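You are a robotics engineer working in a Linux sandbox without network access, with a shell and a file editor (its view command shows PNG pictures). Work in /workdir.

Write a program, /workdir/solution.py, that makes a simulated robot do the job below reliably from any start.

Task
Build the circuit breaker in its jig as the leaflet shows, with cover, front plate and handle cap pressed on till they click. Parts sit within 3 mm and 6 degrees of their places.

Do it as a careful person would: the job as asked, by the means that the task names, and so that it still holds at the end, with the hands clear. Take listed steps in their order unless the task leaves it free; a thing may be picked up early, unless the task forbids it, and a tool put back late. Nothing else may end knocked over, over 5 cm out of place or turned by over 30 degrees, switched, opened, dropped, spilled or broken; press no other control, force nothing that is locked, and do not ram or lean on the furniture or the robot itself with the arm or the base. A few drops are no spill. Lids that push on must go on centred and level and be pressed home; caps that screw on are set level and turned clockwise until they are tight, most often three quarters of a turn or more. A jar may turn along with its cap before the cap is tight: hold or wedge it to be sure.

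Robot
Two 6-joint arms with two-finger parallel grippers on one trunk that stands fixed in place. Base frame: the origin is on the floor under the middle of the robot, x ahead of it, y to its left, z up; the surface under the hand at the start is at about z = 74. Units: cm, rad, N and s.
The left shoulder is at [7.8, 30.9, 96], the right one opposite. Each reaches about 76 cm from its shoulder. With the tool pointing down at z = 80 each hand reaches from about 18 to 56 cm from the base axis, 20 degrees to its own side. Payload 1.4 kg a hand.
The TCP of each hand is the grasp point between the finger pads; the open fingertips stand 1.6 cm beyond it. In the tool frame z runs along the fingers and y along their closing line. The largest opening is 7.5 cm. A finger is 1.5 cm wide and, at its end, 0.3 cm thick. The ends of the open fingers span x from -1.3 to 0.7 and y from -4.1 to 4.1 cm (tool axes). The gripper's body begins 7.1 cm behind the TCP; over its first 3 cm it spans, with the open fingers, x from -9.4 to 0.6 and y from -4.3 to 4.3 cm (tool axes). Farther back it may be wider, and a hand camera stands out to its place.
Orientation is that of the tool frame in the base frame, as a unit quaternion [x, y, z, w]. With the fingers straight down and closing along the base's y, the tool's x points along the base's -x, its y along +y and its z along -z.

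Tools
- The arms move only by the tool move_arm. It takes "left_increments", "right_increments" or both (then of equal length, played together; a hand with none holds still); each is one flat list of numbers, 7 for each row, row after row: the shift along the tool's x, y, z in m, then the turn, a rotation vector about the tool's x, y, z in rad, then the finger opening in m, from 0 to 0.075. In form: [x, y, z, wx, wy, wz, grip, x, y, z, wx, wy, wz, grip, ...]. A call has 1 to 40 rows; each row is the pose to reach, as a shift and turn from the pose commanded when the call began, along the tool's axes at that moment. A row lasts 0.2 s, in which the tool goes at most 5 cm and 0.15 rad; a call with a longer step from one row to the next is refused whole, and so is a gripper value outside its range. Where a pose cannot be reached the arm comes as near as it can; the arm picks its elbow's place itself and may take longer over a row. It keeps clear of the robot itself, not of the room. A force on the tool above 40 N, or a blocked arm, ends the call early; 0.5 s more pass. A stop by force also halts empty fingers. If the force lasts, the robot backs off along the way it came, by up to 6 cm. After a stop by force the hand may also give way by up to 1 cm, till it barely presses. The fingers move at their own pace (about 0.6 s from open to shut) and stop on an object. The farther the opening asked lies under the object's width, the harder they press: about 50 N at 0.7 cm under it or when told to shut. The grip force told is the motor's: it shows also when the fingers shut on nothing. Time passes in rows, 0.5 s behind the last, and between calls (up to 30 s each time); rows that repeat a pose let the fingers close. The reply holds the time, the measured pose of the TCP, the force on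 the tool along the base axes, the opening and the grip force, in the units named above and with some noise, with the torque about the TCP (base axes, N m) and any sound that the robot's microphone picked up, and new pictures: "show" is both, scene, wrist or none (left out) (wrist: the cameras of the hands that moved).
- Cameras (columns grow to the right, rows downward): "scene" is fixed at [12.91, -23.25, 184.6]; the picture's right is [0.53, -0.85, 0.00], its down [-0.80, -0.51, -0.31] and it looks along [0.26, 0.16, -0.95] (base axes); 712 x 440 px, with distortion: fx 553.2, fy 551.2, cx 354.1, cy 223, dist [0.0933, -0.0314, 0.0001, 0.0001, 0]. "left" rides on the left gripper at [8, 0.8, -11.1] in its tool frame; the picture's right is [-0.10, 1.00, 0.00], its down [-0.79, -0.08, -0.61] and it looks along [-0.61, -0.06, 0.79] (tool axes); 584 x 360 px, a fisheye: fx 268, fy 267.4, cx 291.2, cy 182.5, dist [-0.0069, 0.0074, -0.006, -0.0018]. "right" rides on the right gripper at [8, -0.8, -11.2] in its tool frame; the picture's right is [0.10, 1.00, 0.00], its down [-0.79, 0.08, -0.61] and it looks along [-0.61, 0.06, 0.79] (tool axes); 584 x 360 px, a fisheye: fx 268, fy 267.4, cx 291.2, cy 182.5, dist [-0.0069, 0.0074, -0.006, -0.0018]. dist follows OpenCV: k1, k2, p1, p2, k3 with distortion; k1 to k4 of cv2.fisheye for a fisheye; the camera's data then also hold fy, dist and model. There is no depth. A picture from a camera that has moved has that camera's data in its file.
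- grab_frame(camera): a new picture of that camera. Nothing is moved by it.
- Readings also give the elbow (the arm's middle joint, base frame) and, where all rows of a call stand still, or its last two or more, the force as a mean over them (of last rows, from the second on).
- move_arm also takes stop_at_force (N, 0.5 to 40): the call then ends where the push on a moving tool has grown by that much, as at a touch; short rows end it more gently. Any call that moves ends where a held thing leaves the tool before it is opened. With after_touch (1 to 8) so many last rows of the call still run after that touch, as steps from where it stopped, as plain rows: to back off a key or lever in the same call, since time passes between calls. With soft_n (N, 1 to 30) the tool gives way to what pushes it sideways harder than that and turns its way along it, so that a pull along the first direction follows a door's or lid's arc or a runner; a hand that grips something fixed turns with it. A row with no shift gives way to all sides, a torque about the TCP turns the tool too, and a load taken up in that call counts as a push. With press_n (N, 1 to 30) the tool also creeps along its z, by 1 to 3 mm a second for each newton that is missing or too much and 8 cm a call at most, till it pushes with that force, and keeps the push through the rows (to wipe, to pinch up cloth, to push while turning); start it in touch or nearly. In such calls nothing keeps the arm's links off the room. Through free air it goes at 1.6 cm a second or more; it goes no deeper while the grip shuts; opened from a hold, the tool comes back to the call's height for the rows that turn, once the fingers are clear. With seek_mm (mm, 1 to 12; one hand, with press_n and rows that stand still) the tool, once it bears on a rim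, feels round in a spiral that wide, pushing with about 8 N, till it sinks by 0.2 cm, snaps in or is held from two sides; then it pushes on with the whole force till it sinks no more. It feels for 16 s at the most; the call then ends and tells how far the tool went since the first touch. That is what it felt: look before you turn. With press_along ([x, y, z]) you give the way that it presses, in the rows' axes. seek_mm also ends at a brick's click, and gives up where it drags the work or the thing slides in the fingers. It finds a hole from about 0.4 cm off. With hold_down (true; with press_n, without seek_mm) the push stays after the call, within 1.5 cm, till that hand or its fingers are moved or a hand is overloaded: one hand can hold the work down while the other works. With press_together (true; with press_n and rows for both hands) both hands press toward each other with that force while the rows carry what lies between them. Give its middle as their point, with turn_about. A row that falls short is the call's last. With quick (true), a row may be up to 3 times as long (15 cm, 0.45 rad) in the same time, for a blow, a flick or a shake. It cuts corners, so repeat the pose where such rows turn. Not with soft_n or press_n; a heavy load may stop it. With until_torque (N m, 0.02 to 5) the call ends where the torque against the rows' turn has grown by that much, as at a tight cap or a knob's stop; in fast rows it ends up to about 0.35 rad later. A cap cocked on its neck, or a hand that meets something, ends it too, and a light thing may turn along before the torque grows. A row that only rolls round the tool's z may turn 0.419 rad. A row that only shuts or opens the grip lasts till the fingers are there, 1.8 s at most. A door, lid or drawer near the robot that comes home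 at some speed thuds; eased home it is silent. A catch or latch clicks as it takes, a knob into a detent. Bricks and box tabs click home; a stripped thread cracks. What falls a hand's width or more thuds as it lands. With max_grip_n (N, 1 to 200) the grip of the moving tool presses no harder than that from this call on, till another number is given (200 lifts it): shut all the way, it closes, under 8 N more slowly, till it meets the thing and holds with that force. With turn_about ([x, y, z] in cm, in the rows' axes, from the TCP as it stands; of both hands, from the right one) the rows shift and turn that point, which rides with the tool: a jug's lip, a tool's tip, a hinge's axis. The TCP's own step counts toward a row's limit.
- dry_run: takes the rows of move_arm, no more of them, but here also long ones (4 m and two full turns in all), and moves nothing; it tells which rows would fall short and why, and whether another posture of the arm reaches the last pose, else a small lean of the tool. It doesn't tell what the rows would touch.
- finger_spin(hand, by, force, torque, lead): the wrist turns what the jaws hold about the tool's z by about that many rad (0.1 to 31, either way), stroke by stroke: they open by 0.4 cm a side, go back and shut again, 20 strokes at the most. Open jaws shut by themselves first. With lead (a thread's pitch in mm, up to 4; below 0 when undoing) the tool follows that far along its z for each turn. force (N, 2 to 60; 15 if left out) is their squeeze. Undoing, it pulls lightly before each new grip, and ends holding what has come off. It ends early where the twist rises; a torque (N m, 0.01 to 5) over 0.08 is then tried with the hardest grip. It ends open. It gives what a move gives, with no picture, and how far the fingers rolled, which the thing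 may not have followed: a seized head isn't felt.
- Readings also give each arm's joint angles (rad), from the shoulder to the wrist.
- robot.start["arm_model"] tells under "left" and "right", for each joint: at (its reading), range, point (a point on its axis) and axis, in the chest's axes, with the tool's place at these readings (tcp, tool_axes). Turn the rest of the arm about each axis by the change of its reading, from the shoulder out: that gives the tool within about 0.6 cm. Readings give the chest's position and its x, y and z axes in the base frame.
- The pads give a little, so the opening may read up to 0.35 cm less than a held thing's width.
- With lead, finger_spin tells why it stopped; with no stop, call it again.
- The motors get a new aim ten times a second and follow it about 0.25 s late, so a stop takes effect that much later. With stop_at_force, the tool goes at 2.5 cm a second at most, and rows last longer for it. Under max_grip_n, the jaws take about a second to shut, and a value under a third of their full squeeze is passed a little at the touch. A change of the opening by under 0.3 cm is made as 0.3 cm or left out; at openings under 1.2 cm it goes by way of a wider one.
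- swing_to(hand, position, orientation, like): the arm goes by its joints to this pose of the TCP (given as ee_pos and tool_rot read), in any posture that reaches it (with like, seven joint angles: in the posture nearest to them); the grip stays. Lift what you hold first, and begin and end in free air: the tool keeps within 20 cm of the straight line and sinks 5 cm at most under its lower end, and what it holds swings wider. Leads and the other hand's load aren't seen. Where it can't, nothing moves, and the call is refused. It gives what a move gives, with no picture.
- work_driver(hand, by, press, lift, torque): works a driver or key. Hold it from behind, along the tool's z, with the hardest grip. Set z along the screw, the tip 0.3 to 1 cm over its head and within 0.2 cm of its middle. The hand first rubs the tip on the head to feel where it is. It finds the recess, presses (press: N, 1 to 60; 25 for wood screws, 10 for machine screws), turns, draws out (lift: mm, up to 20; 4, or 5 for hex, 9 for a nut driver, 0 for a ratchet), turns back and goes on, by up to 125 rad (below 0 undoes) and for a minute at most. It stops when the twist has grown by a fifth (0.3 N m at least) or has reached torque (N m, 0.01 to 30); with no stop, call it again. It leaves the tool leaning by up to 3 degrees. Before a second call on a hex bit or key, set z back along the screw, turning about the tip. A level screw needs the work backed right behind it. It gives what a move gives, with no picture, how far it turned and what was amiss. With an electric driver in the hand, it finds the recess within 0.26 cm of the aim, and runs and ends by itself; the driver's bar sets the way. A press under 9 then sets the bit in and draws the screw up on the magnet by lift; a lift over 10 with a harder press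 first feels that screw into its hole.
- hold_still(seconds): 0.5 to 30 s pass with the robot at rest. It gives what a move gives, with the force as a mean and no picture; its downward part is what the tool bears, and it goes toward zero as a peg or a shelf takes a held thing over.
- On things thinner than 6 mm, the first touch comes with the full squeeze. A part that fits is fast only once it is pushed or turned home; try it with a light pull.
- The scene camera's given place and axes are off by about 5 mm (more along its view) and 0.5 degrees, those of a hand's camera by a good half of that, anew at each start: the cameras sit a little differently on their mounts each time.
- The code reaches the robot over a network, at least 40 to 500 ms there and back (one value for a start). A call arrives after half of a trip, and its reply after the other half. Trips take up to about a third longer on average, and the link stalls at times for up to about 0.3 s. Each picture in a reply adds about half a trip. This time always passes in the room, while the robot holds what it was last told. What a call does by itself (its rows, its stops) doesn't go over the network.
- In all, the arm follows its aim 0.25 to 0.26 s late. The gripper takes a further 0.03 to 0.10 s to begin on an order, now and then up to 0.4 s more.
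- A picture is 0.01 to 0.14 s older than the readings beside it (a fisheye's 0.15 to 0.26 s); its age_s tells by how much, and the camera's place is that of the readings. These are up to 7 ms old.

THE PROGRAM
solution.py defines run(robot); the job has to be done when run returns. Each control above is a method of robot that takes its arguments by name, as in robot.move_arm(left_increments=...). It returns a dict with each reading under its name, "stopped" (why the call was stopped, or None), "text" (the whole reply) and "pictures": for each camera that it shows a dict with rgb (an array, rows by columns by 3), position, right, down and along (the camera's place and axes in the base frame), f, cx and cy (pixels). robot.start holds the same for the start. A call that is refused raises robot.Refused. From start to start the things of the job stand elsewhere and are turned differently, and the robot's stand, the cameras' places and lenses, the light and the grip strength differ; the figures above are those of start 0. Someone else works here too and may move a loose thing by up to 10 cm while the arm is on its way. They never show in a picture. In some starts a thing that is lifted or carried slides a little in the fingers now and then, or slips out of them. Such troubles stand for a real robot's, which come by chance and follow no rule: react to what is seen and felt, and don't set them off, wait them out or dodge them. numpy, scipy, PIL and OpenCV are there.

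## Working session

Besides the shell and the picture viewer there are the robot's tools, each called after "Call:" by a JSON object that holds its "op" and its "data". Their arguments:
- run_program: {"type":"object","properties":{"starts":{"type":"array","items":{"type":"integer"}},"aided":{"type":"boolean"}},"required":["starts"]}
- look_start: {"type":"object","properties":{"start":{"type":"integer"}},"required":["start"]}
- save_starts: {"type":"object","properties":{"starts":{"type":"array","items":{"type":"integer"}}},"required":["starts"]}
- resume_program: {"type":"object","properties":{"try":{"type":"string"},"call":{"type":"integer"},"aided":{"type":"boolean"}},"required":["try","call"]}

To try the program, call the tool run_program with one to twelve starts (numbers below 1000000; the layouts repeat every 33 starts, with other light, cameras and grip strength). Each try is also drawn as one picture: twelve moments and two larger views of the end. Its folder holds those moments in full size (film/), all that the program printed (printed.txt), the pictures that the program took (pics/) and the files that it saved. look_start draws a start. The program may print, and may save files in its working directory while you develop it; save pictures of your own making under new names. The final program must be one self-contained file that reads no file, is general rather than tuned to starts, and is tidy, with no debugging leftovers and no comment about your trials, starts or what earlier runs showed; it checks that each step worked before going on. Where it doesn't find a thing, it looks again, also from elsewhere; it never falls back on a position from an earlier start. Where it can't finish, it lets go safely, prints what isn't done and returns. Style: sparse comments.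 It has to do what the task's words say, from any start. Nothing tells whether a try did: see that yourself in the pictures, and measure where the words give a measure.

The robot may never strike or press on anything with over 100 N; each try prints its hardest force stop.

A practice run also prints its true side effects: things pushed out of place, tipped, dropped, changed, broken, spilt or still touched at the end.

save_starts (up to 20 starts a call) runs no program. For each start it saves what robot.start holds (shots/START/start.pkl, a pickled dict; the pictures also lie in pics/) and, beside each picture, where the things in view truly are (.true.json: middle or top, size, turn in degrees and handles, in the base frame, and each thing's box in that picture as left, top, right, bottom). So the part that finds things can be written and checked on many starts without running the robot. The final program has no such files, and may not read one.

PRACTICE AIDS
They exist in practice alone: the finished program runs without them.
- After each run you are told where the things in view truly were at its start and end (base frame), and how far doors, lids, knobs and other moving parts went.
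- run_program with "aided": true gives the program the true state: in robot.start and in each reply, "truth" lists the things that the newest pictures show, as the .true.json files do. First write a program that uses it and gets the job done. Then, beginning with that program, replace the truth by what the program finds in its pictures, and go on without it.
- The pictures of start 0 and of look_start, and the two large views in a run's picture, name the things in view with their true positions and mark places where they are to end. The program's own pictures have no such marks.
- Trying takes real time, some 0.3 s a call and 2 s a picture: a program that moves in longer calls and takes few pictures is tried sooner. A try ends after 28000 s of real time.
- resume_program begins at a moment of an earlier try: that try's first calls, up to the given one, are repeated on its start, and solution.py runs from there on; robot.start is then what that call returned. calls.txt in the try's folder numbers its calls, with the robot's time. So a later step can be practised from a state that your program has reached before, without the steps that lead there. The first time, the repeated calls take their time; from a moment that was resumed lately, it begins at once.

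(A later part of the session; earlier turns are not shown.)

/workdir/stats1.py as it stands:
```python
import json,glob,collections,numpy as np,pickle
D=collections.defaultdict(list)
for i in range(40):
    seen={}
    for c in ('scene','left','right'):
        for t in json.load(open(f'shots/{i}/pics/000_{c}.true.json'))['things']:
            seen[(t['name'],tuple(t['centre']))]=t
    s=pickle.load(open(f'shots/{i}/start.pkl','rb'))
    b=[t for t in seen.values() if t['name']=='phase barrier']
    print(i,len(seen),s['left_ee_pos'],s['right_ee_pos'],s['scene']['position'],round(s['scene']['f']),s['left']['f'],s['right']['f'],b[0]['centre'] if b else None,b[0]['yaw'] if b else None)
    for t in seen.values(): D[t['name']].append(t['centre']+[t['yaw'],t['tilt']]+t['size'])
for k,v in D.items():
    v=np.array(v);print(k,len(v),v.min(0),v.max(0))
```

```bash
cd /workdir; sed -i "s/s\['scene'\]/s['pictures']['scene']/g; s/s\['left'\]/s['pictures']['left']/g; s/s\['right'\]/s['pictures']['right']/g" stats1.py; python3 stats1.py; python3 -c "
import pickle
s=pickle.load(open('shots/0/start.pkl','rb'));print(s.keys())"
```

```text
0 16 [27.97, 43.98, 96.4] [32.32, -22.59, 96.62] [ 12.91 -23.25 184.6 ] 553 268.0 268.0 [41.1, 29.0, 77.3] 0.0
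1 16 [28.59, 42.39, 96.52] [29.51, -15.54, 100.45] [ 14.29 -17.88 181.35] 527 268.0 268.0 [41.1, 19.0, 77.3] 0.0
2 16 [26.51, 45.79, 101.13] [29.89, -14.76, 96.59] [ 28.02  -5.43 185.14] 526 268.0 268.0 [46.1, 24.0, 77.3] 0.0
3 16 [31.7, 34.77, 96.23] [31.41, -35.76, 96.58] [  3.49  -1.75 223.55] 586 268.0 268.0 [36.1, 14.0, 77.3] 0.0
4 16 [23.32, 49.43, 99.39] [26.89, -5.08, 98.77] [ 18.46  -3.38 189.92] 586 268.0 268.0 [41.1, 29.0, 77.3] 0.0
5 16 [29.19, 41.74, 96.57] [33.91, -20.15, 96.64] [  1.93 -80.76 140.81] 519 268.0 268.0 [36.1, 14.0, 77.3] 0.0
6 16 [29.03, 41.74, 96.36] [27.73, -18.48, 102.45] [ 25.26  46.89 171.34] 443 268.0 268.0 [46.1, 14.0, 77.3] 0.0
7 16 [27.88, 44.46, 96.57] [34.38, -19.3, 96.59] [ 27.1  -35.23 181.83] 412 268.0 268.0 [41.1, 24.0, 77.3] 0.0
8 16 [34.47, 19.51, 96.57] [29.56, -15.45, 98.93] [ 24.83  76.07 146.31] 400 268.0 268.0 [41.1, 29.0, 77.3] 0.0
9 16 [25.22, 10.19, 102.57] [28.21, -17.75, 100.94] [ 25.93 -17.83 183.06] 389 268.0 268.0 [41.1, 29.0, 77.3] 0.0
10 16 [30.6, 38.49, 96.33] [32.58, -34.5, 100.36] [  4.08 -49.06 217.49] 522 268.0 268.0 [41.1, 19.0, 77.3] 0.0
11 16 [28.67, 42.19, 96.37] [31.04, -24.21, 96.57] [  5.63 -12.33 219.06] 586 268.0 268.0 [46.1, 14.0, 77.3] 0.0
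12 16 [30.08, 39.53, 96.67] [29.23, -26.51, 96.56] [ 14.6   23.29 181.76] 424 268.0 268.0 [36.1, 24.0, 77.3] 0.0
13 16 [30.88, 12.24, 96.64] [34.59, -18.97, 96.63] [ 28.72   7.34 184.48] 470 268.0 268.0 [51.1, 29.0, 77.3] 0.0
14 16 [27.05, 4.4, 96.68] [33.59, -20.61, 96.62] [   0.58 -111.21  162.18] 586 268.0 268.0 [36.1, 19.0, 77.3] 0.0
15 16 [27.09, 4.53, 96.68] [28.65, -27.11, 98.85] [ -38.15 -135.69  185.06] 586 268.0 268.0 [36.1, 19.0, 77.3] 0.0
16 16 [29.76, 40.07, 96.34] [32.97, -27.64, 96.61] [  5.24 -21.16 222.69] 573 268.0 268.0 [41.1, 19.0, 77.3] 0.0
17 16 [27.36, 44.71, 100.36] [28.52, -17.33, 99.87] [ -0.4  -22.64 218.63] 586 268.0 268.0 [41.1, 29.0, 77.3] 0.0
18 16 [31.83, 9.45, 96.64] [28.97, -16.39, 100.79] [ 19.22 -79.4  135.29] 468 268.0 268.0 [41.1, 29.0, 77.3] 0.0
19 16 [32.58, 22.51, 96.58] [31.26, -11.41, 96.63] [ 17.26 -34.65 183.5 ] 586 268.0 268.0 [36.1, 29.0, 77.3] 0.0
20 16 [30.5, 12.67, 99.47] [25.23, -10.58, 101.87] [ 38.16  91.95 119.25] 514 268.0 268.0 [41.1, 29.0, 77.3] 0.0
21 16 [31.46, 10.64, 96.69] [30.28, -13.7, 100.34] [ 17.18 -87.29 140.52] 438 268.0 268.0 [41.1, 24.0, 77.3] 0.0
22 16 [28.07, 43.23, 96.31] [29.41, -15.58, 98.77] [ 24.84 -10.18 186.1 ] 470 268.0 268.0 [46.1, 29.0, 77.3] 0.0
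23 16 [26.84, 5.57, 99.37] [34.62, -18.85, 96.61] [   7.78 -117.92  168.53] 586 268.0 268.0 [36.1, 24.0, 77.3] 0.0
24 16 [29.37, 16.05, 100.7] [32.19, -9.08, 96.65] [ 19.62 -32.35 183.08] 571 268.0 268.0 [41.1, 29.0, 77.3] 0.0
25 16 [30.3, 13.7, 99.75] [29.74, -15.08, 98.72] [  2.06 -79.5  142.85] 537 268.0 268.0 [36.1, 29.0, 77.3] 0.0
26 16 [29.88, 39.71, 96.33] [31.57, -23.58, 99.68] [ 10.83  17.83 184.45] 396 268.0 268.0 [36.1, 24.0, 77.3] 0.0
27 16 [27.15, 44.91, 100.35] [33.56, -20.62, 96.56] [ 13.84 -16.95 184.07] 448 268.0 268.0 [41.1, 24.0, 77.3] 0.0
28 16 [27.06, 45.74, 96.34] [34.18, -19.63, 96.61] [ 21.69  -2.89 190.14] 528 268.0 268.0 [46.1, 24.0, 77.3] 0.0
29 16 [31.57, 10.48, 96.66] [30.25, -14.16, 96.64] [ -0.16 100.31 151.54] 586 268.0 268.0 [41.1, 29.0, 77.3] 0.0
30 16 [29.5, 41.12, 96.26] [32.33, -22.65, 96.6] [ 11.5  -22.25 180.98] 535 268.0 268.0 [46.1, 19.0, 77.3] 0.0
31 16 [27.09, 4.28, 96.7] [31.85, -23.15, 96.57] [-59.14 122.05 231.93] 586 268.0 268.0 [36.1, 24.0, 77.3] 0.0
32 16 [26.76, 45.41, 96.39] [25.78, -47.12, 96.5] [  9.71   1.18 218.75] 586 268.0 268.0 [51.1, 29.0, 77.3] 0.0
33 16 [31.34, 11.19, 96.61] [30.24, -14.14, 96.63] [ -61.57 -109.49  184.  ] 586 268.0 268.0 [41.1, 29.0, 77.3] 0.0
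34 16 [28.73, 42.47, 100.92] [32.09, -22.81, 101.4] [ 21.24 -17.47 183.53] 586 268.0 268.0 [41.1, 19.0, 77.3] 0.0
35 16 [26.73, 46.13, 96.4] [34.83, -18.33, 96.59] [  7.67 -18.59 215.37] 586 268.0 268.0 [46.1, 24.0, 77.3] 0.0
36 16 [27.16, -0.51, 96.74] [31.83, -40.32, 96.59] [ 15.68   9.98 183.37] 392 268.0 268.0 [36.1, 14.0, 77.3] 0.0
37 16 [31.83, 22.63, 96.53] [26.51, -6.14, 96.67] [ 19.32 -37.   180.34] 427 268.0 268.0 [41.1, 29.0, 77.3] 0.0
38 16 [29.32, 41.75, 98.97] [36.82, -25.02, 96.65] [  5.93  12.63 181.4 ] 586 268.0 268.0 [36.1, 14.0, 77.3] 0.0
39 16 [29.17, 41.82, 99.8] [32.24, -22.61, 96.61] [  6.43 -42.37 215.67] 586 268.0 268.0 [46.1, 14.0, 77.3] 0.0
fixed contact 120 [  23.2  -38.    75.7 -180.     0.     2.     5.5    3.4] [ 66.9  42.2  75.7 180.    0.    2.    5.5   3.4]
splitter pack 120 [  23.6  -28.6   76.  -178.     0.     3.     2.6    4. ] [ 78.7  41.1  76.  177.    0.    3.    2.6   4. ]
trip unit 120 [  26.3  -58.2   76.2 -180.     0.     3.     4.9    4.4] [ 68.4  12.3  76.2 178.    0.    3.    4.9   4.4]
contact crossbar 40 [  25.9   -8.2   75.3 -173.     0.     9.8    5.3    2.6] [ 63.4  42.6  75.3 178.    0.    9.8   5.3   2.6]
toggle mechanism 40 [  27.   -21.1   77.8 -178.     0.     3.     4.3    7.5] [ 65.2  41.7  77.8 177.    0.    3.    4.3   7.5]
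alarm switch 40 [  23.7  -56.9   75.1 -176.     0.     2.2    3.     2.2] [ 66.  -11.2  75.1 168.    0.    2.2   3.    2.2]
shunt release 40 [  23.9  -62.4   75.1 -155.     0.     2.2    3.     2.2] [ 70.    3.5  75.1 161.    0.    2.2   3.    2.2]
phase barrier 120 [36.1 14.  77.3  0.   0.   0.5  5.5  5.6] [56.3 29.  77.3  0.   0.   0.5  5.5  5.6]
dict_keys(['stopped', 'text', 'time_s', 'left_ee_pos', 'left_tool_rot', 'left_wrist_force', 'left_moment', 'left_opening', 'left_finger_force', 'left_joint angles', 'left_elbow', 'right_ee_pos', 'right_tool_rot', 'right_wrist_force', 'right_moment', 'right_opening', 'right_finger_force', 'right_joint angles', 'right_elbow', 'chest position', 'chest axes', 'pictures', 'arm_model'])
```

```bash
cd /workdir; cat > geo.py <<'E'
import numpy as np, cv2, pickle, json
def cam_R(p): return np.array([p['right'],p['down'],p['along']],float).T
def K_of(p): return np.array([[p['f'],0,p['cx']],[0,p['fy'],p['cy']],[0,0,1.]])
def rays(p,uv):
    uv=np.asarray(uv,float).reshape(-1,1,2)
    if p['model']=='fisheye': n=cv2.fisheye.undistortPoints(uv,K_of(p),np.array(p['dist'],float))
    else: n=cv2.undistortPoints(uv,K_of(p),np.array(p['dist'],float))
    d=np.c_[n.reshape(-1,2),np.ones(len(uv))]
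    return d@cam_R(p).T
def onz(p,uv,z):
    d=rays(p,uv); o=np.array(p['position'],float)
    return o+d*((z-o[2])/d[:,2])[:,None]
def proj(p,X):
    X=(np.asarray(X,float).reshape(-1,3)-np.array(p['position']))@cam_R(p)
    if p['model']=='fisheye':
        r=np.hypot(X[:,0],X[:,1]);t=np.arctan2(r,X[:,2]);k=p['dist']
        td=t*(1+k[0]*t**2+k[1]*t**4+k[2]*t**6+k[3]*t**8)/np.maximum(r,1e-9)
        return np.c_[p['f']*td*X[:,0]+p['cx'],p['fy']*td*X[:,1]+p['cy']]
    return cv2.projectPoints(X,np.zeros(3),np.zeros(3),K_of(p),np.array(p['dist'],float))[0].reshape(-1,2)
def ortho(p,x0,x1,y0,y1,z,s):
    xs=np.arange(x1,x0,-1/s);ys=np.arange(y1,y0,-1/s)
    X,Y=np.meshgrid(xs,ys,indexing='ij')
    uv=proj(p,np.c_[X.ravel(),Y.ravel(),np.full(X.size,z)]).reshape(X.shape+(2,)).astype(np.float32)
    return cv2.remap(p['rgb'],uv[...,0],uv[...,1],cv2.INTER_CUBIC)
def start(i): return pickle.load(open(f'/workdir/shots/{i}/start.pkl','rb'))
def save(name,im,s=1):
    if s!=1: im=cv2.resize(im,None,fx=s,fy=s,interpolation=cv2.INTER_CUBIC)
    if im.ndim==3: im=im[...,::-1]
    cv2.imwrite('/workdir/v/'+name+'.png',im)
E
python3 -c "
from geo import *
p=start(0)['pictures']['scene']
print(onz(p,np.array([[935,307],[1352,562],[767,578],[885,407],[932,683],[158,345]])/2.5,74))
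print(rays(p,np.array([[1588,270]])/2.5))
ims=[ortho(start(i)['pictures']['scene'],15,85,-70,55,74.5,5) for i in range(0,12)]
save('a',np.vstack([np.hstack(ims[k:k+3]) for k in range(0,12,3)]))
"
```

```text
[[ 65.4482327    4.74708788  74.        ]
 [ 63.60819979 -37.09319459  74.        ]
 [ 36.3830642    3.29824265  74.        ]
 [ 54.86508918   3.31833393  74.        ]
 [ 36.10694403 -13.08825946  74.        ]
 [ 25.99359877  59.30344724  74.        ]]
[[ 0.68945836 -0.15080664 -0.88849443]]
```

View /workdir/v/a.png

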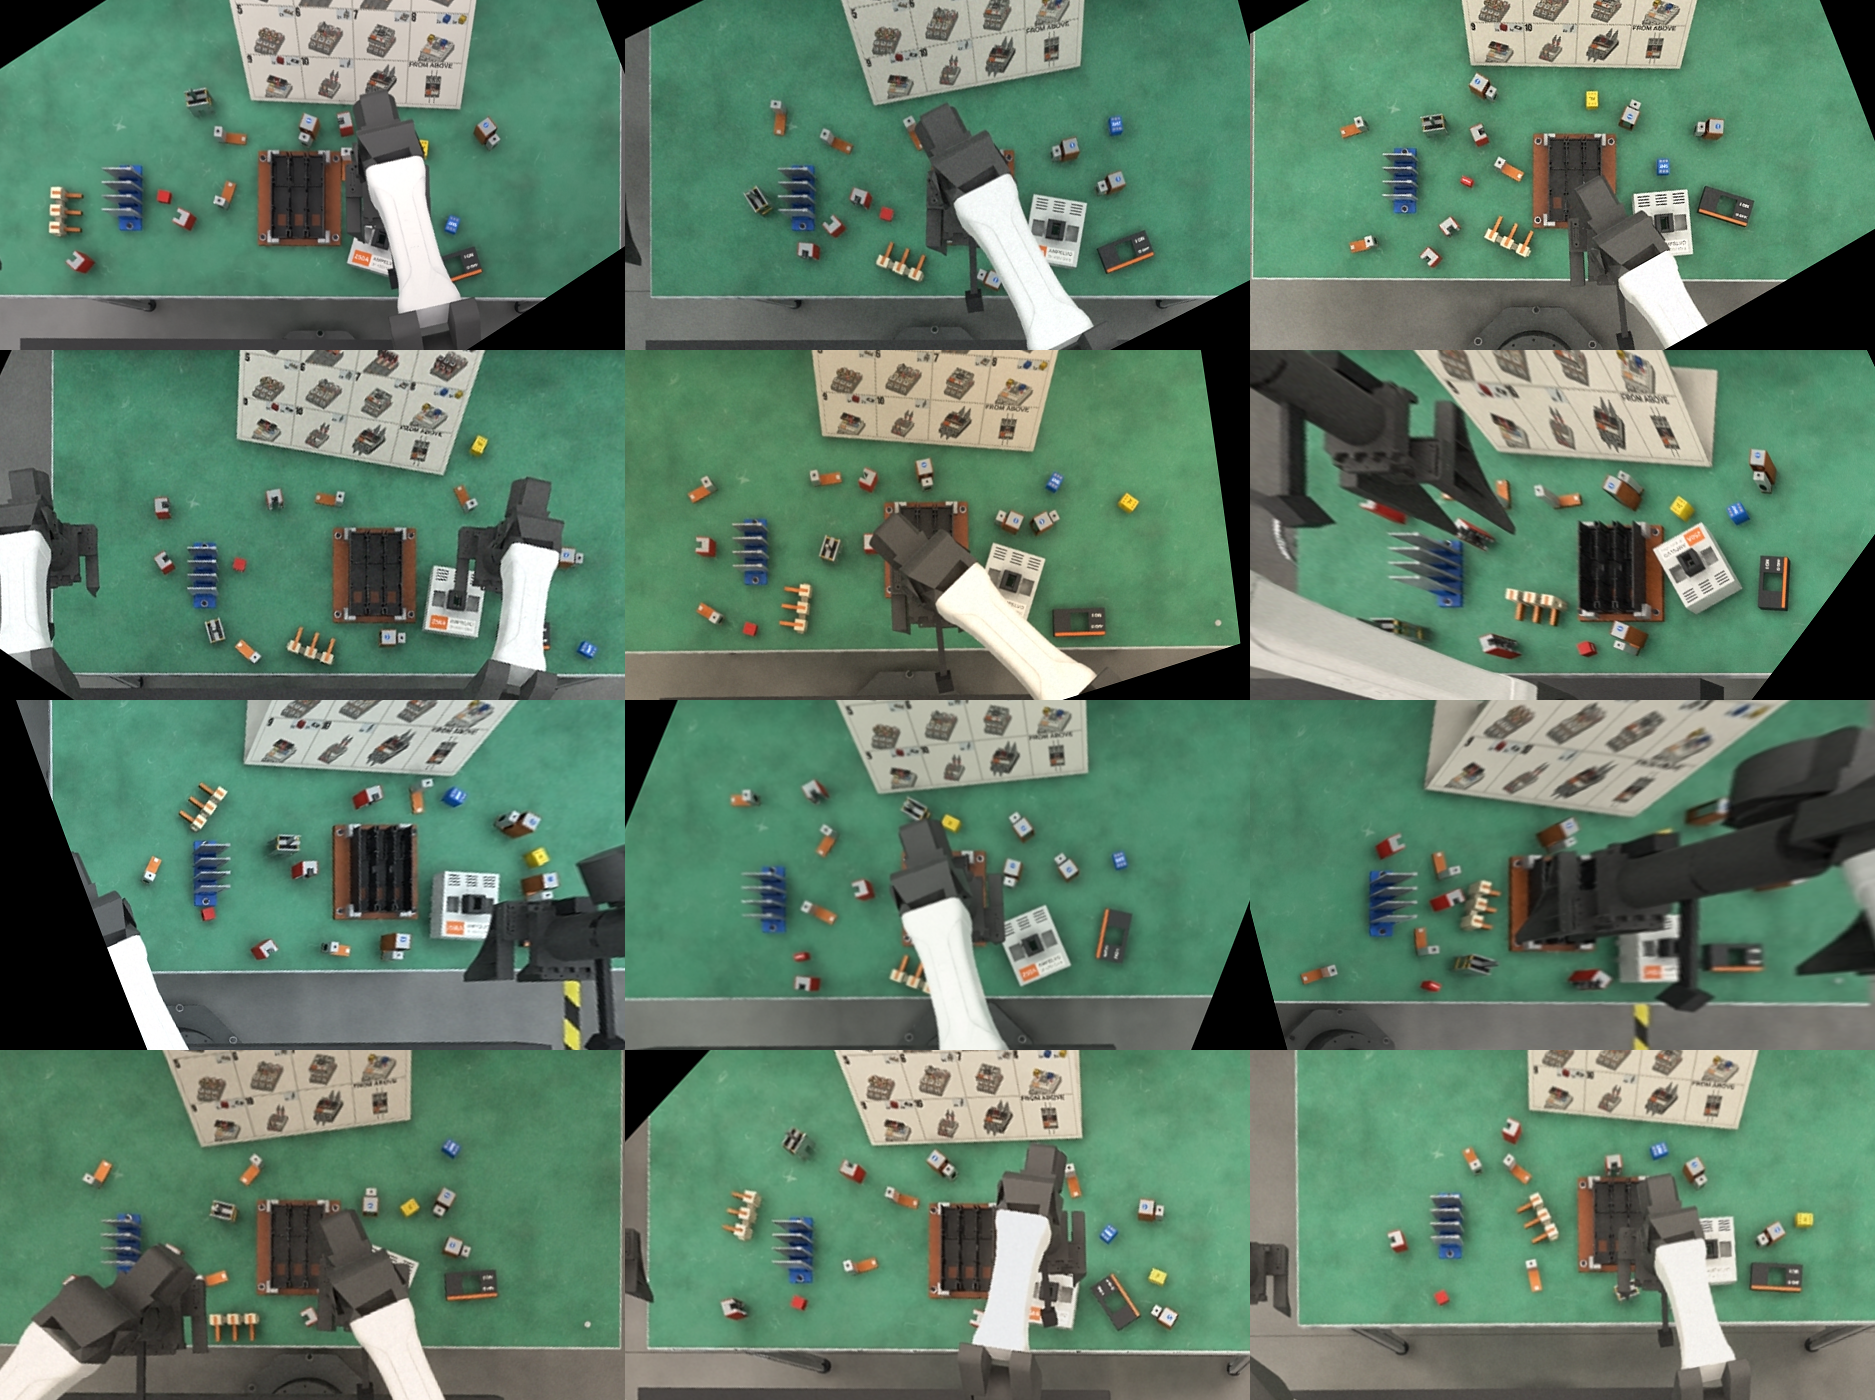

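```bash
cd /workdir; cat > xlib.py <<'E'
import numpy as np, pickle
from scipy.spatial.transform import Rotation as Rot
DOWN=np.diag([-1.,1,-1])
CAMP={'left':np.array([8,.8,-11.1]),'right':np.array([8,-.8,-11.2])}
def Rz(d): return Rot.from_euler('z',d,degrees=True).as_matrix()
def Ry(d): return Rot.from_euler('y',d,degrees=True).as_matrix()
def Rx(d): return Rot.from_euler('x',d,degrees=True).as_matrix()
class X:
    def __init__(s,robot):
        s.r=robot;s.last=robot.start;s.log=[];s.g={'left':7.5,'right':7.5}
    def pose(s,h): return np.array(s.last[h+'_ee_pos']),Rot.from_quat(s.last[h+'_tool_rot']).as_matrix()
    def go(s,h,p,R,g=None,show='none',v=4,w=.12,hold=2,tag='',**kw):
        p0,R0=s.pose(h)
        if g is not None: s.g[h]=g
        d=R0.T@(np.array(p)-p0);rv=Rot.from_matrix(R0.T@R).as_rotvec()
        n=int(min(40-hold,max(1,np.ceil(np.linalg.norm(d)/v),np.ceil(np.linalg.norm(rv)/w))))
        rows=[]
        for k in list(range(1,n+1))+[n]*hold: rows+=[*(d*k/n/100),*(rv*k/n),s.g[h]/100]
        a={h+'_increments':[float(x) for x in rows]}
        if show!='none': a['show']=show
        s.last=s.r.move_arm(**a,**kw)
        p1,R1=s.pose(h)
        print(tag,h,np.round(p,2),'err',np.round(p1-p,2),np.round(np.degrees(Rot.from_matrix(R1@R.T).as_rotvec()),1),s.last[h+'_wrist_force'],s.last[h+'_opening'],s.last['stopped'],np.round(s.last[h+'_joint angles'],2))
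        return s.last
    def snap(s,c,tag=''):
        r=s.r.grab_frame(camera=c);r['tag']=tag;r['pose']={h:s.pose(h) for h in CAMP};r['open']={h:s.last[h+'_opening'] for h in CAMP};s.log.append(r);return r
    def dump(s): pickle.dump(s.log,open('log.pkl','wb'))
    def look(s,h,target,dist,yaw,pitch,tag=''):
        R=Rz(yaw)@Ry(-pitch)@DOWN
        a=R@np.array([-.5,0,.866])
        p=np.array(target)-a*dist-R@CAMP[h]
        s.go(h,p,R,tag=tag);return s.snap(h,tag)
E
cat xlib.py > solution.py; cat >> solution.py <<'E'
def run(robot):
    x=X(robot)
    print([ (t['name'],t['centre']) for t in robot.start.get('truth',{}).get('things',[])] if isinstance(robot.start.get('truth'),dict) else robot.start.get('truth'))
    x.go('right',[35,-25,102],DOWN)
    for i,(px,pz) in enumerate([(79,96),(74,88),(68.5,80.5)]):
        ys=[-0.5,-11,-21.5,-32]
        for y in (ys if i%2==0 else ys[::-1]):
            x.look('right',[px,y,pz],20,0,25,tag=f'leaf{i}_{y}')
    x.go('right',[45,-15,95],DOWN)
    r=x.snap('scene');print(r.keys(),r['text'])
    for yaw in (0,45,90,135,-45):
        for pitch in (-25,0):
            x.look('right',[45.5,-5,76],21,yaw,pitch,tag=f'jig{yaw}_{pitch}')
    print(x.last['text'])
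    x.dump()
E
```

```text
(no output)
```

Call:
{"op": "run_program", "data": {"starts": [0], "aided": true}}

```text
start 0: the program ran to its end; ended at 41 s after 47 calls; force stops 0; side effects: none; picture: runs/004_start0/film.png
truly, at the start (base frame, cm): fixed contact middle [51.4, -14.5, 75.7], turned -91.0 degrees; splitter pack middle [59.3, -14.2, 76.0], turned -168.0 degrees; trip unit middle [57.8, -6.9, 76.2], turned -110.0 degrees; fixed contact middle [57.0, 8.5, 75.7], turned -5.0 degrees; splitter pack middle [31.7, 38.0, 76.0], turned 139.0 degrees; trip unit middle [54.4, -19.5, 76.2], turned 90.0 degrees; fixed contact middle [45.5, 9.6, 75.7], turned 72.0 degrees; splitter pack middle [40.3, 17.5, 76.0], turned 155.0 degrees; trip unit middle [57.3, -42.5, 76.2], turned -52.0 degrees; contact crossbar middle [41.8, 41.1, 75.3], turned 178.0 degrees; toggle mechanism middle [63.2, 14.4, 77.8], turned 11.0 degrees; alarm switch middle [54.7, -29.4, 75.1], turned 84.0 degrees; shunt release middle [39.7, -35.5, 75.1], turned 71.0 degrees; phase barrier middle [41.1, 29.0, 77.3], turned 0.0 degrees; phase barrier middle [43.7, 29.0, 77.3], turned 0.0 degrees; phase barrier middle [46.3, 29.0, 77.3], turned 0.0 degrees
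truly, at the end (base frame, cm): fixed contact middle [51.4, -14.5, 75.7], turned -91.0 degrees; splitter pack middle [59.3, -14.2, 76.0], turned -168.0 degrees; trip unit middle [57.8, -6.9, 76.2], turned -110.0 degrees; fixed contact middle [57.0, 8.5, 75.7], turned -5.0 degrees; splitter pack middle [31.7, 38.0, 76.0], turned 139.0 degrees; trip unit middle [54.4, -19.5, 76.2], turned 90.0 degrees; fixed contact middle [45.5, 9.6, 75.7], turned 72.0 degrees; splitter pack middle [40.3, 17.5, 76.0], turned 155.0 degrees; trip unit middle [57.3, -42.5, 76.2], turned -52.0 degrees; contact crossbar middle [41.8, 41.1, 75.3], turned 178.0 degrees; toggle mechanism middle [63.2, 14.4, 77.8], turned 11.0 degrees; alarm switch middle [54.7, -29.4, 75.1], turned 84.0 degrees; shunt release middle [39.7, -35.5, 75.1], turned 71.0 degrees; phase barrier middle [41.1, 29.0, 77.3], turned 0.0 degrees; phase barrier middle [43.7, 29.0, 77.3], turned 0.0 degrees; phase barrier middle [46.3, 29.0, 77.3], turned 0.0 degrees
 0.82 0.   0.83 1.52 1.57 0.31]
dict_keys(['stopped', 'text', 'taken', 'truth', 'pictures', 'tag', 'pose', 'open']) taken
jig0_-25 right [46.19 -4.2  83.39] err [ -1.21 -10.65  11.12] [  0.4 -24.3   0.9] [0.5, -0.3, 0.5] 7.5 None [0.34 0.82 0.   0.8  1.52 1.56 0.32]
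jig0_0 right [43.   -4.2  82.99] err [-0.32  0.06  0.12] [ 0.   1.1 -0.3] [-2.8, -2.0, 0.1] 7.5 None [0.56 0.98 0.   0.97 1.21 1.56 0.56]
jig45_-25 right [45.42 -3.95 83.39] err [-1.49  0.04 -0.91] [  8.3 -18.5 -34.4] [-5.7, -3.4, -0.8] 7.5 None [0.56 1.25 0.   0.49 1.49 1.56 0.39]
jig45_0 right [43.17 -6.2  82.99] err [-0.62 -0.21 -0.42] [-1.   2.4  0.3] [3.2, 1.8, 0.2] 7.5 None [ 0.59  0.98  0.    0.99  1.21  1.56 -0.2 ]
jig90_-25 right [44.7  -4.31 83.39] err [-1.25 -1.16  0.12] [ 14.   -5.6 -25. ] [-4.9, -3.5, -0.7] 7.5 None [ 0.66  1.21  0.    0.56  1.51  1.69 -0.45]
jig90_0 right [44.7  -7.5  82.99] err [-0.21  0.06 -0.71] [-1.8  0.8  0.6] [2.7, 2.6, -0.5] 7.5 None [ 0.62  0.92  0.    1.12  1.13  1.59 -0.96]
jig135_-25 right [44.45 -5.08 83.39] err [ 0.06 -0.15  0.  ] [ 1.   0.4 -0.6] [3.3, 2.8, 0.0] 7.5 None [ 0.81  0.83  0.    1.37  0.95  1.99 -1.53]
jig135_0 right [46.7  -7.33 82.99] err [-0.12  0.09  0.51] [-0.3 -1.1  0.8] [-1.6, -1.3, -0.7] 7.5 None [ 0.61  0.8   0.    1.29  1.04  1.59 -1.76]
jig-45_-25 right [46.55 -4.92 83.39] err [ 0.08 -2.02 -0.13] [ -24.5   24.1 -159.6] [3.6, 2.4, -0.3] 7.5 None [ 0.6   0.72  0.    1.44  0.92  1.56 -2.05]
jig-45_0 right [44.3  -2.67 82.99] err [ 2.26 -4.27  0.19] [   4.5    2.6 -163.3] [3.9, 1.6, 0.9] 7.5 None [ 0.6   0.72  0.    1.45  0.91  1.57 -2.05]
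time_s: 40.2
left_ee_pos: [27.98, 43.98, 96.4]
left_tool_rot: [-0.003, 1.0, 0.004, -0.004]
left_wrist_force: [0.8, 0.3, -0.6]
left_moment: [-0.02, -0.01, 0.01]
left_opening: 7.5
left_finger_force: 0.1
left_joint angles: [-0.482, 0.105, 0.0, 1.78, 1.258, 1.581, -0.476]
left_elbow: [10.2, 32.19, 122.29]
right_ee_pos: [46.56, -6.94, 83.18]
right_tool_rot: [0.969, -0.245, 0.019, -0.025]
right_wrist_force: [3.9, 1.6, 0.9]
right_moment: [-0.04, 0.04, 0.01]
right_opening: 7.5
right_finger_force: 0.0
right_joint angles: [0.599, 0.717, 0.0, 1.452, 0.909, 1.566, -2.049]
right_elbow: [22.01, -19.1, 115.9]
right hand out of reach, approached as far as the arm can: row 1 (row 1: joint 6 at its end (1 is at the shoulder); short by 0.1 cm and 0.122 rad)
right joints allow a turn about the tool's z of: [4.189, 0.0]
chest position: [0.0, 0.01, 96.0]
chest axes: [[1.0, 0.0, 0.0], [0.0, 1.0, 0.0], [0.0, 0.0, 1.0]]
```

```bash
cd /workdir; ls runs/004_start0 runs/004_start0/pics | head -30; cut -c1-250 runs/004_start0/printed.txt | head -20; head runs/004_start0/calls.txt | cut -c1-200
python3 -c "
from geo import *
L=pickle.load(open('runs/004_start0/log.pkl','rb'))
print(L[0]['truth'] if 0 else type(L[0]['truth']))
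ims=[l['pictures']['right']['rgb'] for l in L[:12]]
save('a',np.vstack([np.hstack(ims[k:k+3]) for k in range(0,12,3)]))
"
```

```text
runs/004_start0:
calls.txt
film
film.png
log.pkl
pics
printed.txt
solution.py

runs/004_start0/pics:
000_left.json
000_left.png
000_right.json
000_right.png
000_scene.json
000_scene.png
003_right.json
003_right.png
005_right.json
005_right.png
007_right.json
007_right.png
010_right.json
010_right.png
012_right.json
012_right.png
014_right.json
014_right.png
017_right.json
017_right.png
[{'name': 'fixed contact', 'centre': [51.4, -14.5, 75.7], 'size': [2.0, 5.5, 3.4], 'yaw': -91.0, 'tilt': 0, 'foot_top_z': [74.0, 77.4]}, {'name': 'splitter pack', 'centre': [59.3, -14.2, 76.0], 'size': [3.0, 2.6, 4.0], 'yaw': -168.0, 'tilt': 0, 'foot
 right [ 35 -25 102] err [-0.3   0.15 -0.04] [ 0.1 -0.2  0.1] [-2.7, -0.4, -1.7] 7.5 None [0.15 0.25 0.   1.38 1.5  1.57 0.15]
leaf0_-0.5 right [ 74.6   0.3 100.7] err [-32.39 -20.86   0.84] [ 0.6 20.1  0. ] [-3.8, -1.0, -2.1] 7.5 None [0.23 0.53 0.   1.   1.53 1.58 0.23]
leaf0_-11 right [ 74.6 -10.2 100.7] err [-31.57 -10.     0.76] [ 0.4 19.2  0.2] [-6.1, -2.5, -2.8] 7.5 None [0.24 0.56 0.   0.95 1.53 1.59 0.24]
leaf0_-21.5 right [ 74.6 -20.7 100.7] err [-29.84   0.62   0.46] [ 0.6 17.5  0. ] [-5.9, -1.6, -2.7] 7.5 None [0.23 0.62 0.   0.87 1.52 1.59 0.23]
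leaf0_-32 right [ 74.6 -31.2 100.7] err [-28.91  10.83   0.39] [ 0.7 16.7  0.1] [-4.4, -0.6, -1.9] 7.5 None [0.22 0.65 0.   0.83 1.53 1.59 0.22]
leaf1_-32 right [ 69.6 -31.2  92.7] err [-17.05   8.38   5.84] [ 0.5 10.9  0.2] [-4.9, -1.4, -3.1] 7.5 None [0.15 0.88 0.   0.52 1.5  1.6  0.14]
leaf1_-21.5 right [ 69.6 -20.7  92.7] err [-15.86  -1.99   5.83] [0.9 8.7 0.2] [-5.0, 0.0, -2.5] 7.5 None [0.15 0.92 0.   0.46 1.49 1.6  0.14]
leaf1_-11 right [ 69.6 -10.2  92.7] err [-14.74 -12.09   4.82] [0.9 7.9 0.2] [3.3, -0.1, -0.7] 7.5 None [0.15 0.97 0.   0.39 1.48 1.6  0.15]
leaf1_-0.5 right [69.6  0.3 92.7] err [-14.1  -21.86   5.31] [1.2 5.9 0.4] [-3.4, -2.1, -1.0] 7.5 None [0.17 1.   0.   0.33 1.48 1.6  0.16]
leaf2_-0.5 right [64.1  0.3 85.2] err [ -8.74 -18.16   9.95] [0.6 7.9 0.6] [-1.4, -0.3, -0.3] 7.5 None [0.24 1.07 0.   0.3  1.48 1.63 0.22]
leaf2_-11 right [ 64.1 -10.2  85.2] err [-8.08 -6.9   8.25] [0.3 7.8 0.1] [0.0, -0.9, 0.6] 7.5 None [0.26 1.14 0.   0.24 1.48 1.64 0.24]
leaf2_-21.5 right [ 64.1 -20.7  85.2] err [-2.77  1.74  4.28] [ 0.4  0.8 -0.1] [-0.6, -0.2, 0.7] 7.5 None [0.2  1.2  0.   0.3  1.23 1.65 0.19]
leaf2_-32 right [ 64.1 -31.2  85.2] err [-0.11 -0.57 -1.04] [-1.   1.  -0.6] [-2.7, 0.2, 0.3] 7.5 None [-0.03  1.31  0.    0.3   1.11  1.58 -0.02]
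 right [ 45 -15  95] err [-0.09 -0.54 -0.8 ] [-0.2  1.3  0.8] [1.2, 0.4, -0.6] 7.5 None [0.32 0.82 0.   0.83 1.52 1.57 0.31]
dict_keys(['stopped', 'text', 'taken', 'truth', 'pictures', 'tag', 'pose', 'open']) taken
jig0_-25 right [46.19 -4.2  83.39] err [ -1.21 -10.65  11.12] [  0.4 -24.3   0.9] [0.5, -0.3, 0.5] 7.5 None [0.34 0.82 0.   0.8  1.52 1.56 0.32]
jig0_0 right [43.   -4.2  82.99] err [-0.32  0.06  0.12] [ 0.   1.1 -0.3] [-2.8, -2.0, 0.1] 7.5 None [0.56 0.98 0.   0.97 1.21 1.56 0.56]
jig45_-25 right [45.42 -3.95 83.39] err [-1.49  0.04 -0.91] [  8.3 -18.5 -34.4] [-5.7, -3.4, -0.8] 7.5 None [0.56 1.25 0.   0.49 1.49 1.56 0.39]
jig45_0 right [43.17 -6.2  82.99] err [-0.62 -0.21 -0.42] [-1.   2.4  0.3] [3.2, 1.8, 0.2] 7.5 None [ 0.59  0.98  0.    0.99  1.21  1.56 -0.2 ]
1 1.4 s move_arm
2 2.7 s move_arm
3 2.9 s grab_frame
4 3.9 s move_arm
5 4.0 s grab_frame
6 5.0 s move_arm
7 5.2 s grab_frame
8 6.2 s move_arm
9 6.4 s grab_frame
10 7.8 s move_arm
<class 'list'>
```

View /workdir/v/a.png

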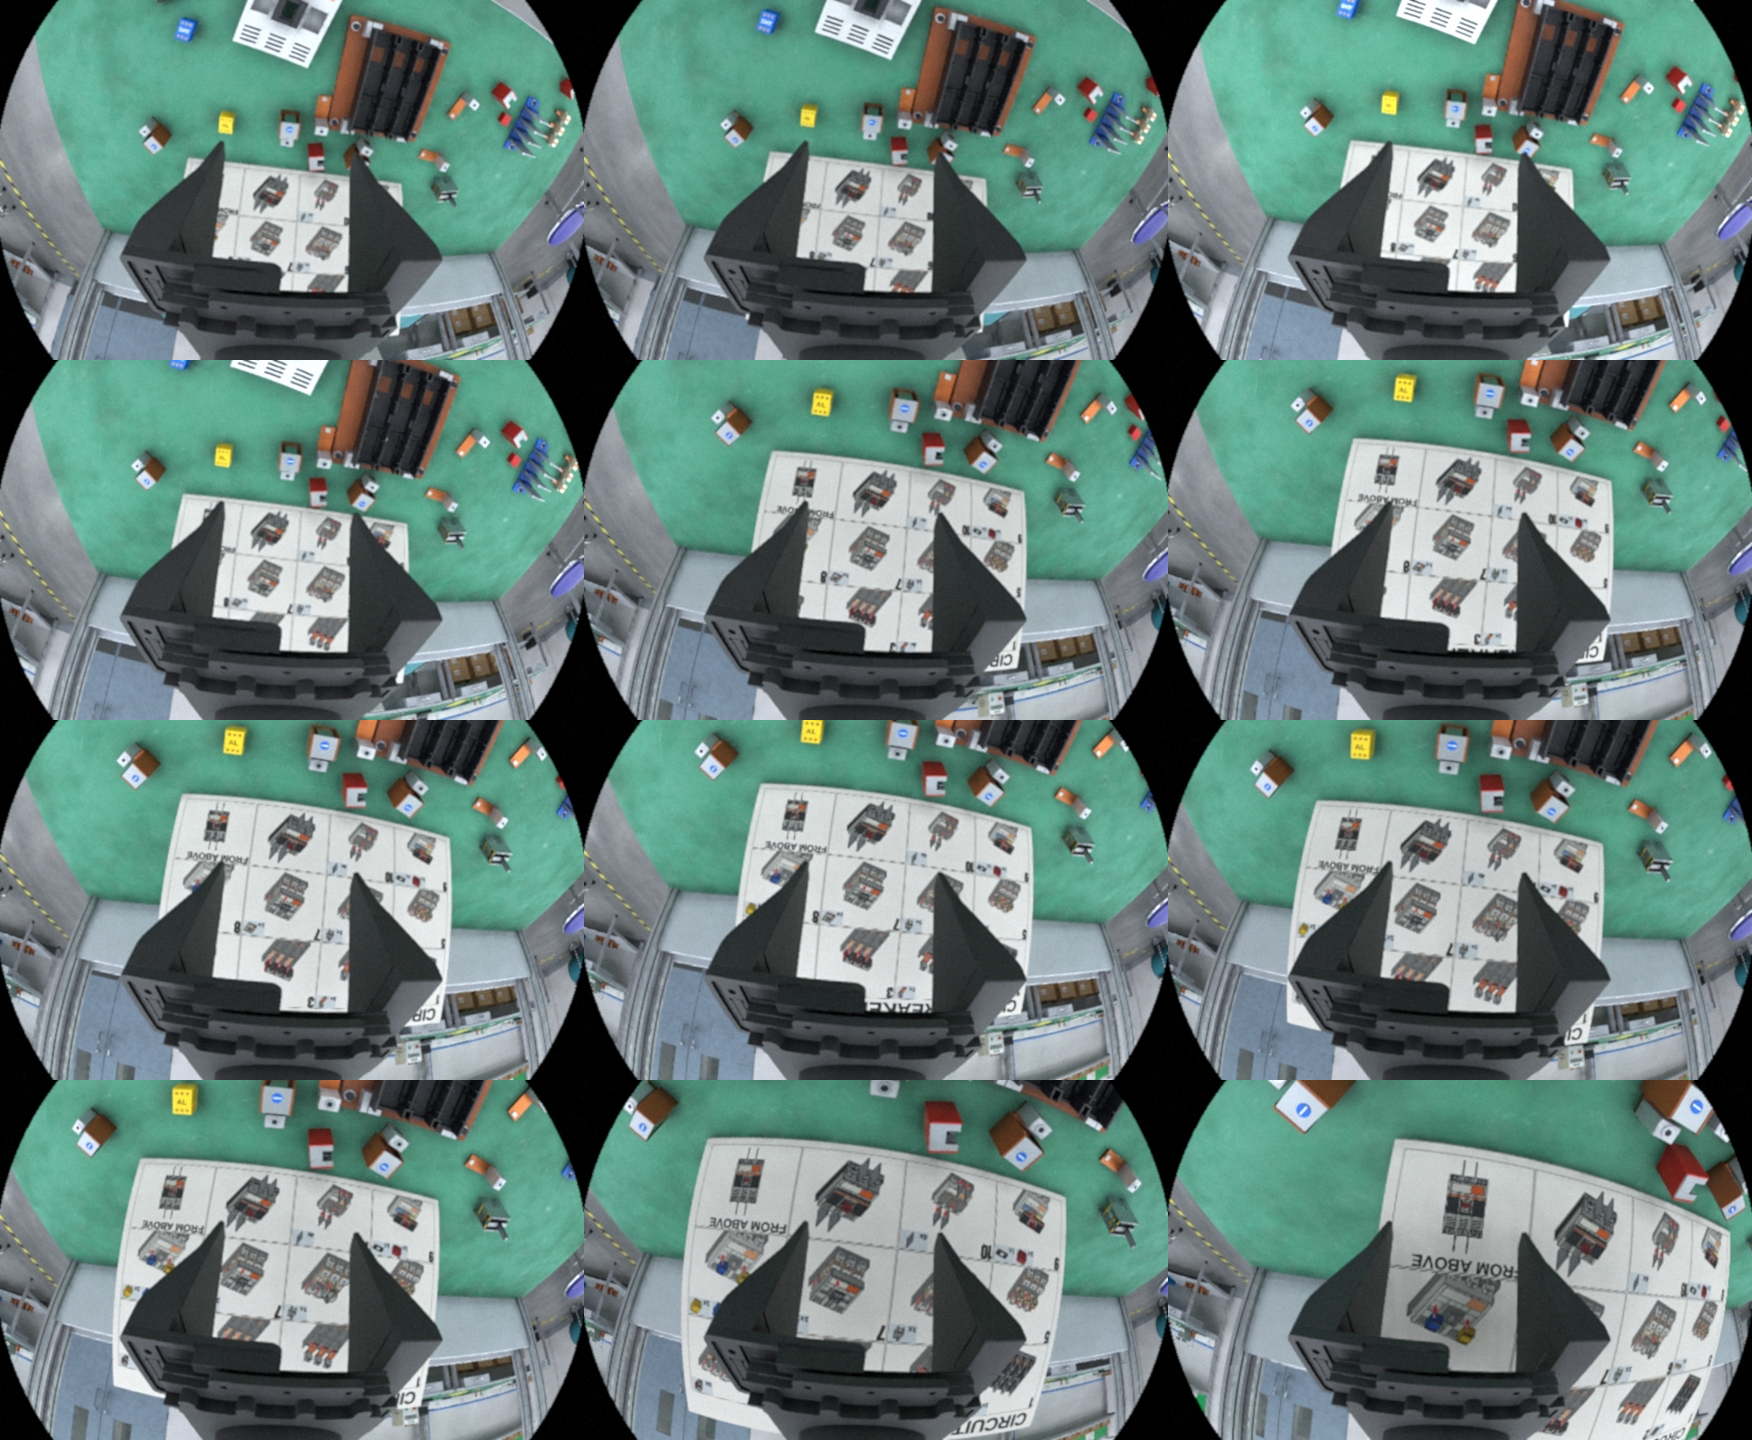

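```bash
cd /workdir; python3 -c "
from geo import *
L=pickle.load(open('runs/004_start0/log.pkl','rb'))
ims=[L[k]['pictures']['right']['rgb'] for k in (14,16,18,19)]
save('a',np.vstack([np.hstack(ims[k:k+2]) for k in range(0,4,2)]),1.6)
for i in (0,1,5,36):
    m=start(i)['arm_model']
    for h in m: print(h,m[h]['at'],m[h]['point'],m[h]['tcp'])
"
```

```text
left [-0.48258, 0.10437, 0.0, 1.78093, 1.25803, 1.58092, -0.477] [[6.0, 30.0, -4.09], [7.77, 30.93, 0.0], [7.77, 30.93, 0.0], [10.21, 32.2, 26.26], [32.49, 43.88, 24.38], [35.98, 45.71, 16.97], [32.46, 43.9, 13.45]] [27.97, 43.98, 0.38]
right [0.2323, 0.16109, 0.0, 1.70519, 1.26816, 1.56242, 0.23178] [[6.0, -30.0, -4.09], [7.95, -29.54, 0.0], [7.95, -29.54, 0.0], [12.07, -28.56, 26.06], [36.58, -22.76, 24.66], [40.47, -21.85, 17.29], [36.65, -22.72, 13.73]] [32.31, -22.59, 0.61]
left [-0.42516, 0.09826, 0.0, 1.78181, 1.26379, 1.58074, -0.42324] [[6.0, 30.0, -4.09], [7.82, 30.82, 0.0], [7.82, 30.82, 0.0], [10.18, 31.89, 26.27], [33.11, 42.27, 24.53], [36.69, 43.89, 17.12], [33.07, 42.29, 13.6]] [28.59, 42.39, 0.53]
right [0.47456, 0.16127, 0.0, 1.55317, 1.42332, 1.56382, 0.47456] [[6.0, -30.0, -4.09], [7.78, -29.08, 0.0], [7.78, -29.08, 0.0], [11.55, -27.15, 26.06], [33.88, -15.67, 28.49], [37.42, -13.86, 21.1], [33.91, -15.64, 17.56]] [29.51, -15.53, 4.46]
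left [-0.39444, 0.10228, 0.0, 1.77465, 1.25995, 1.5865, -0.39113] [[6.0, 30.0, -4.09], [7.85, 30.77, 0.0], [7.85, 30.77, 0.0], [10.34, 31.8, 26.26], [33.57, 41.47, 24.6], [37.25, 43.01, 17.22], [33.6, 41.55, 13.67]] [29.18, 41.74, 0.58]
right [0.29199, 0.24504, 0.0, 1.60256, 1.28683, 1.56277, 0.29077] [[6.0, -30.0, -4.09], [7.91, -29.42, 0.0], [7.91, -29.42, 0.0], [14.05, -27.58, 25.61], [38.19, -20.32, 24.69], [42.02, -19.17, 17.32], [38.25, -20.27, 13.76]] [33.91, -20.15, 0.64]
left [0.87005, 0.4941, 0.0, 1.25611, 1.38684, 1.56207, 0.86673] [[6.0, 30.0, -4.09], [7.29, 28.47, 0.0], [7.29, 28.47, 0.0], [15.36, 18.9, 23.24], [31.6, -0.35, 24.77], [34.17, -3.39, 17.39], [31.61, -0.4, 13.84]] [27.16, -0.5, 0.76]
right [-0.32917, 0.19338, 0.0, 1.6708, 1.29154, 1.56696, -0.33894] [[6.0, -30.0, -4.09], [7.89, -30.64, 0.0], [7.89, -30.64, 0.0], [12.69, -32.28, 25.91], [36.53, -40.43, 24.57], [40.17, -41.67, 17.11], [36.39, -40.37, 13.64]] [31.83, -40.3, 0.59]
```

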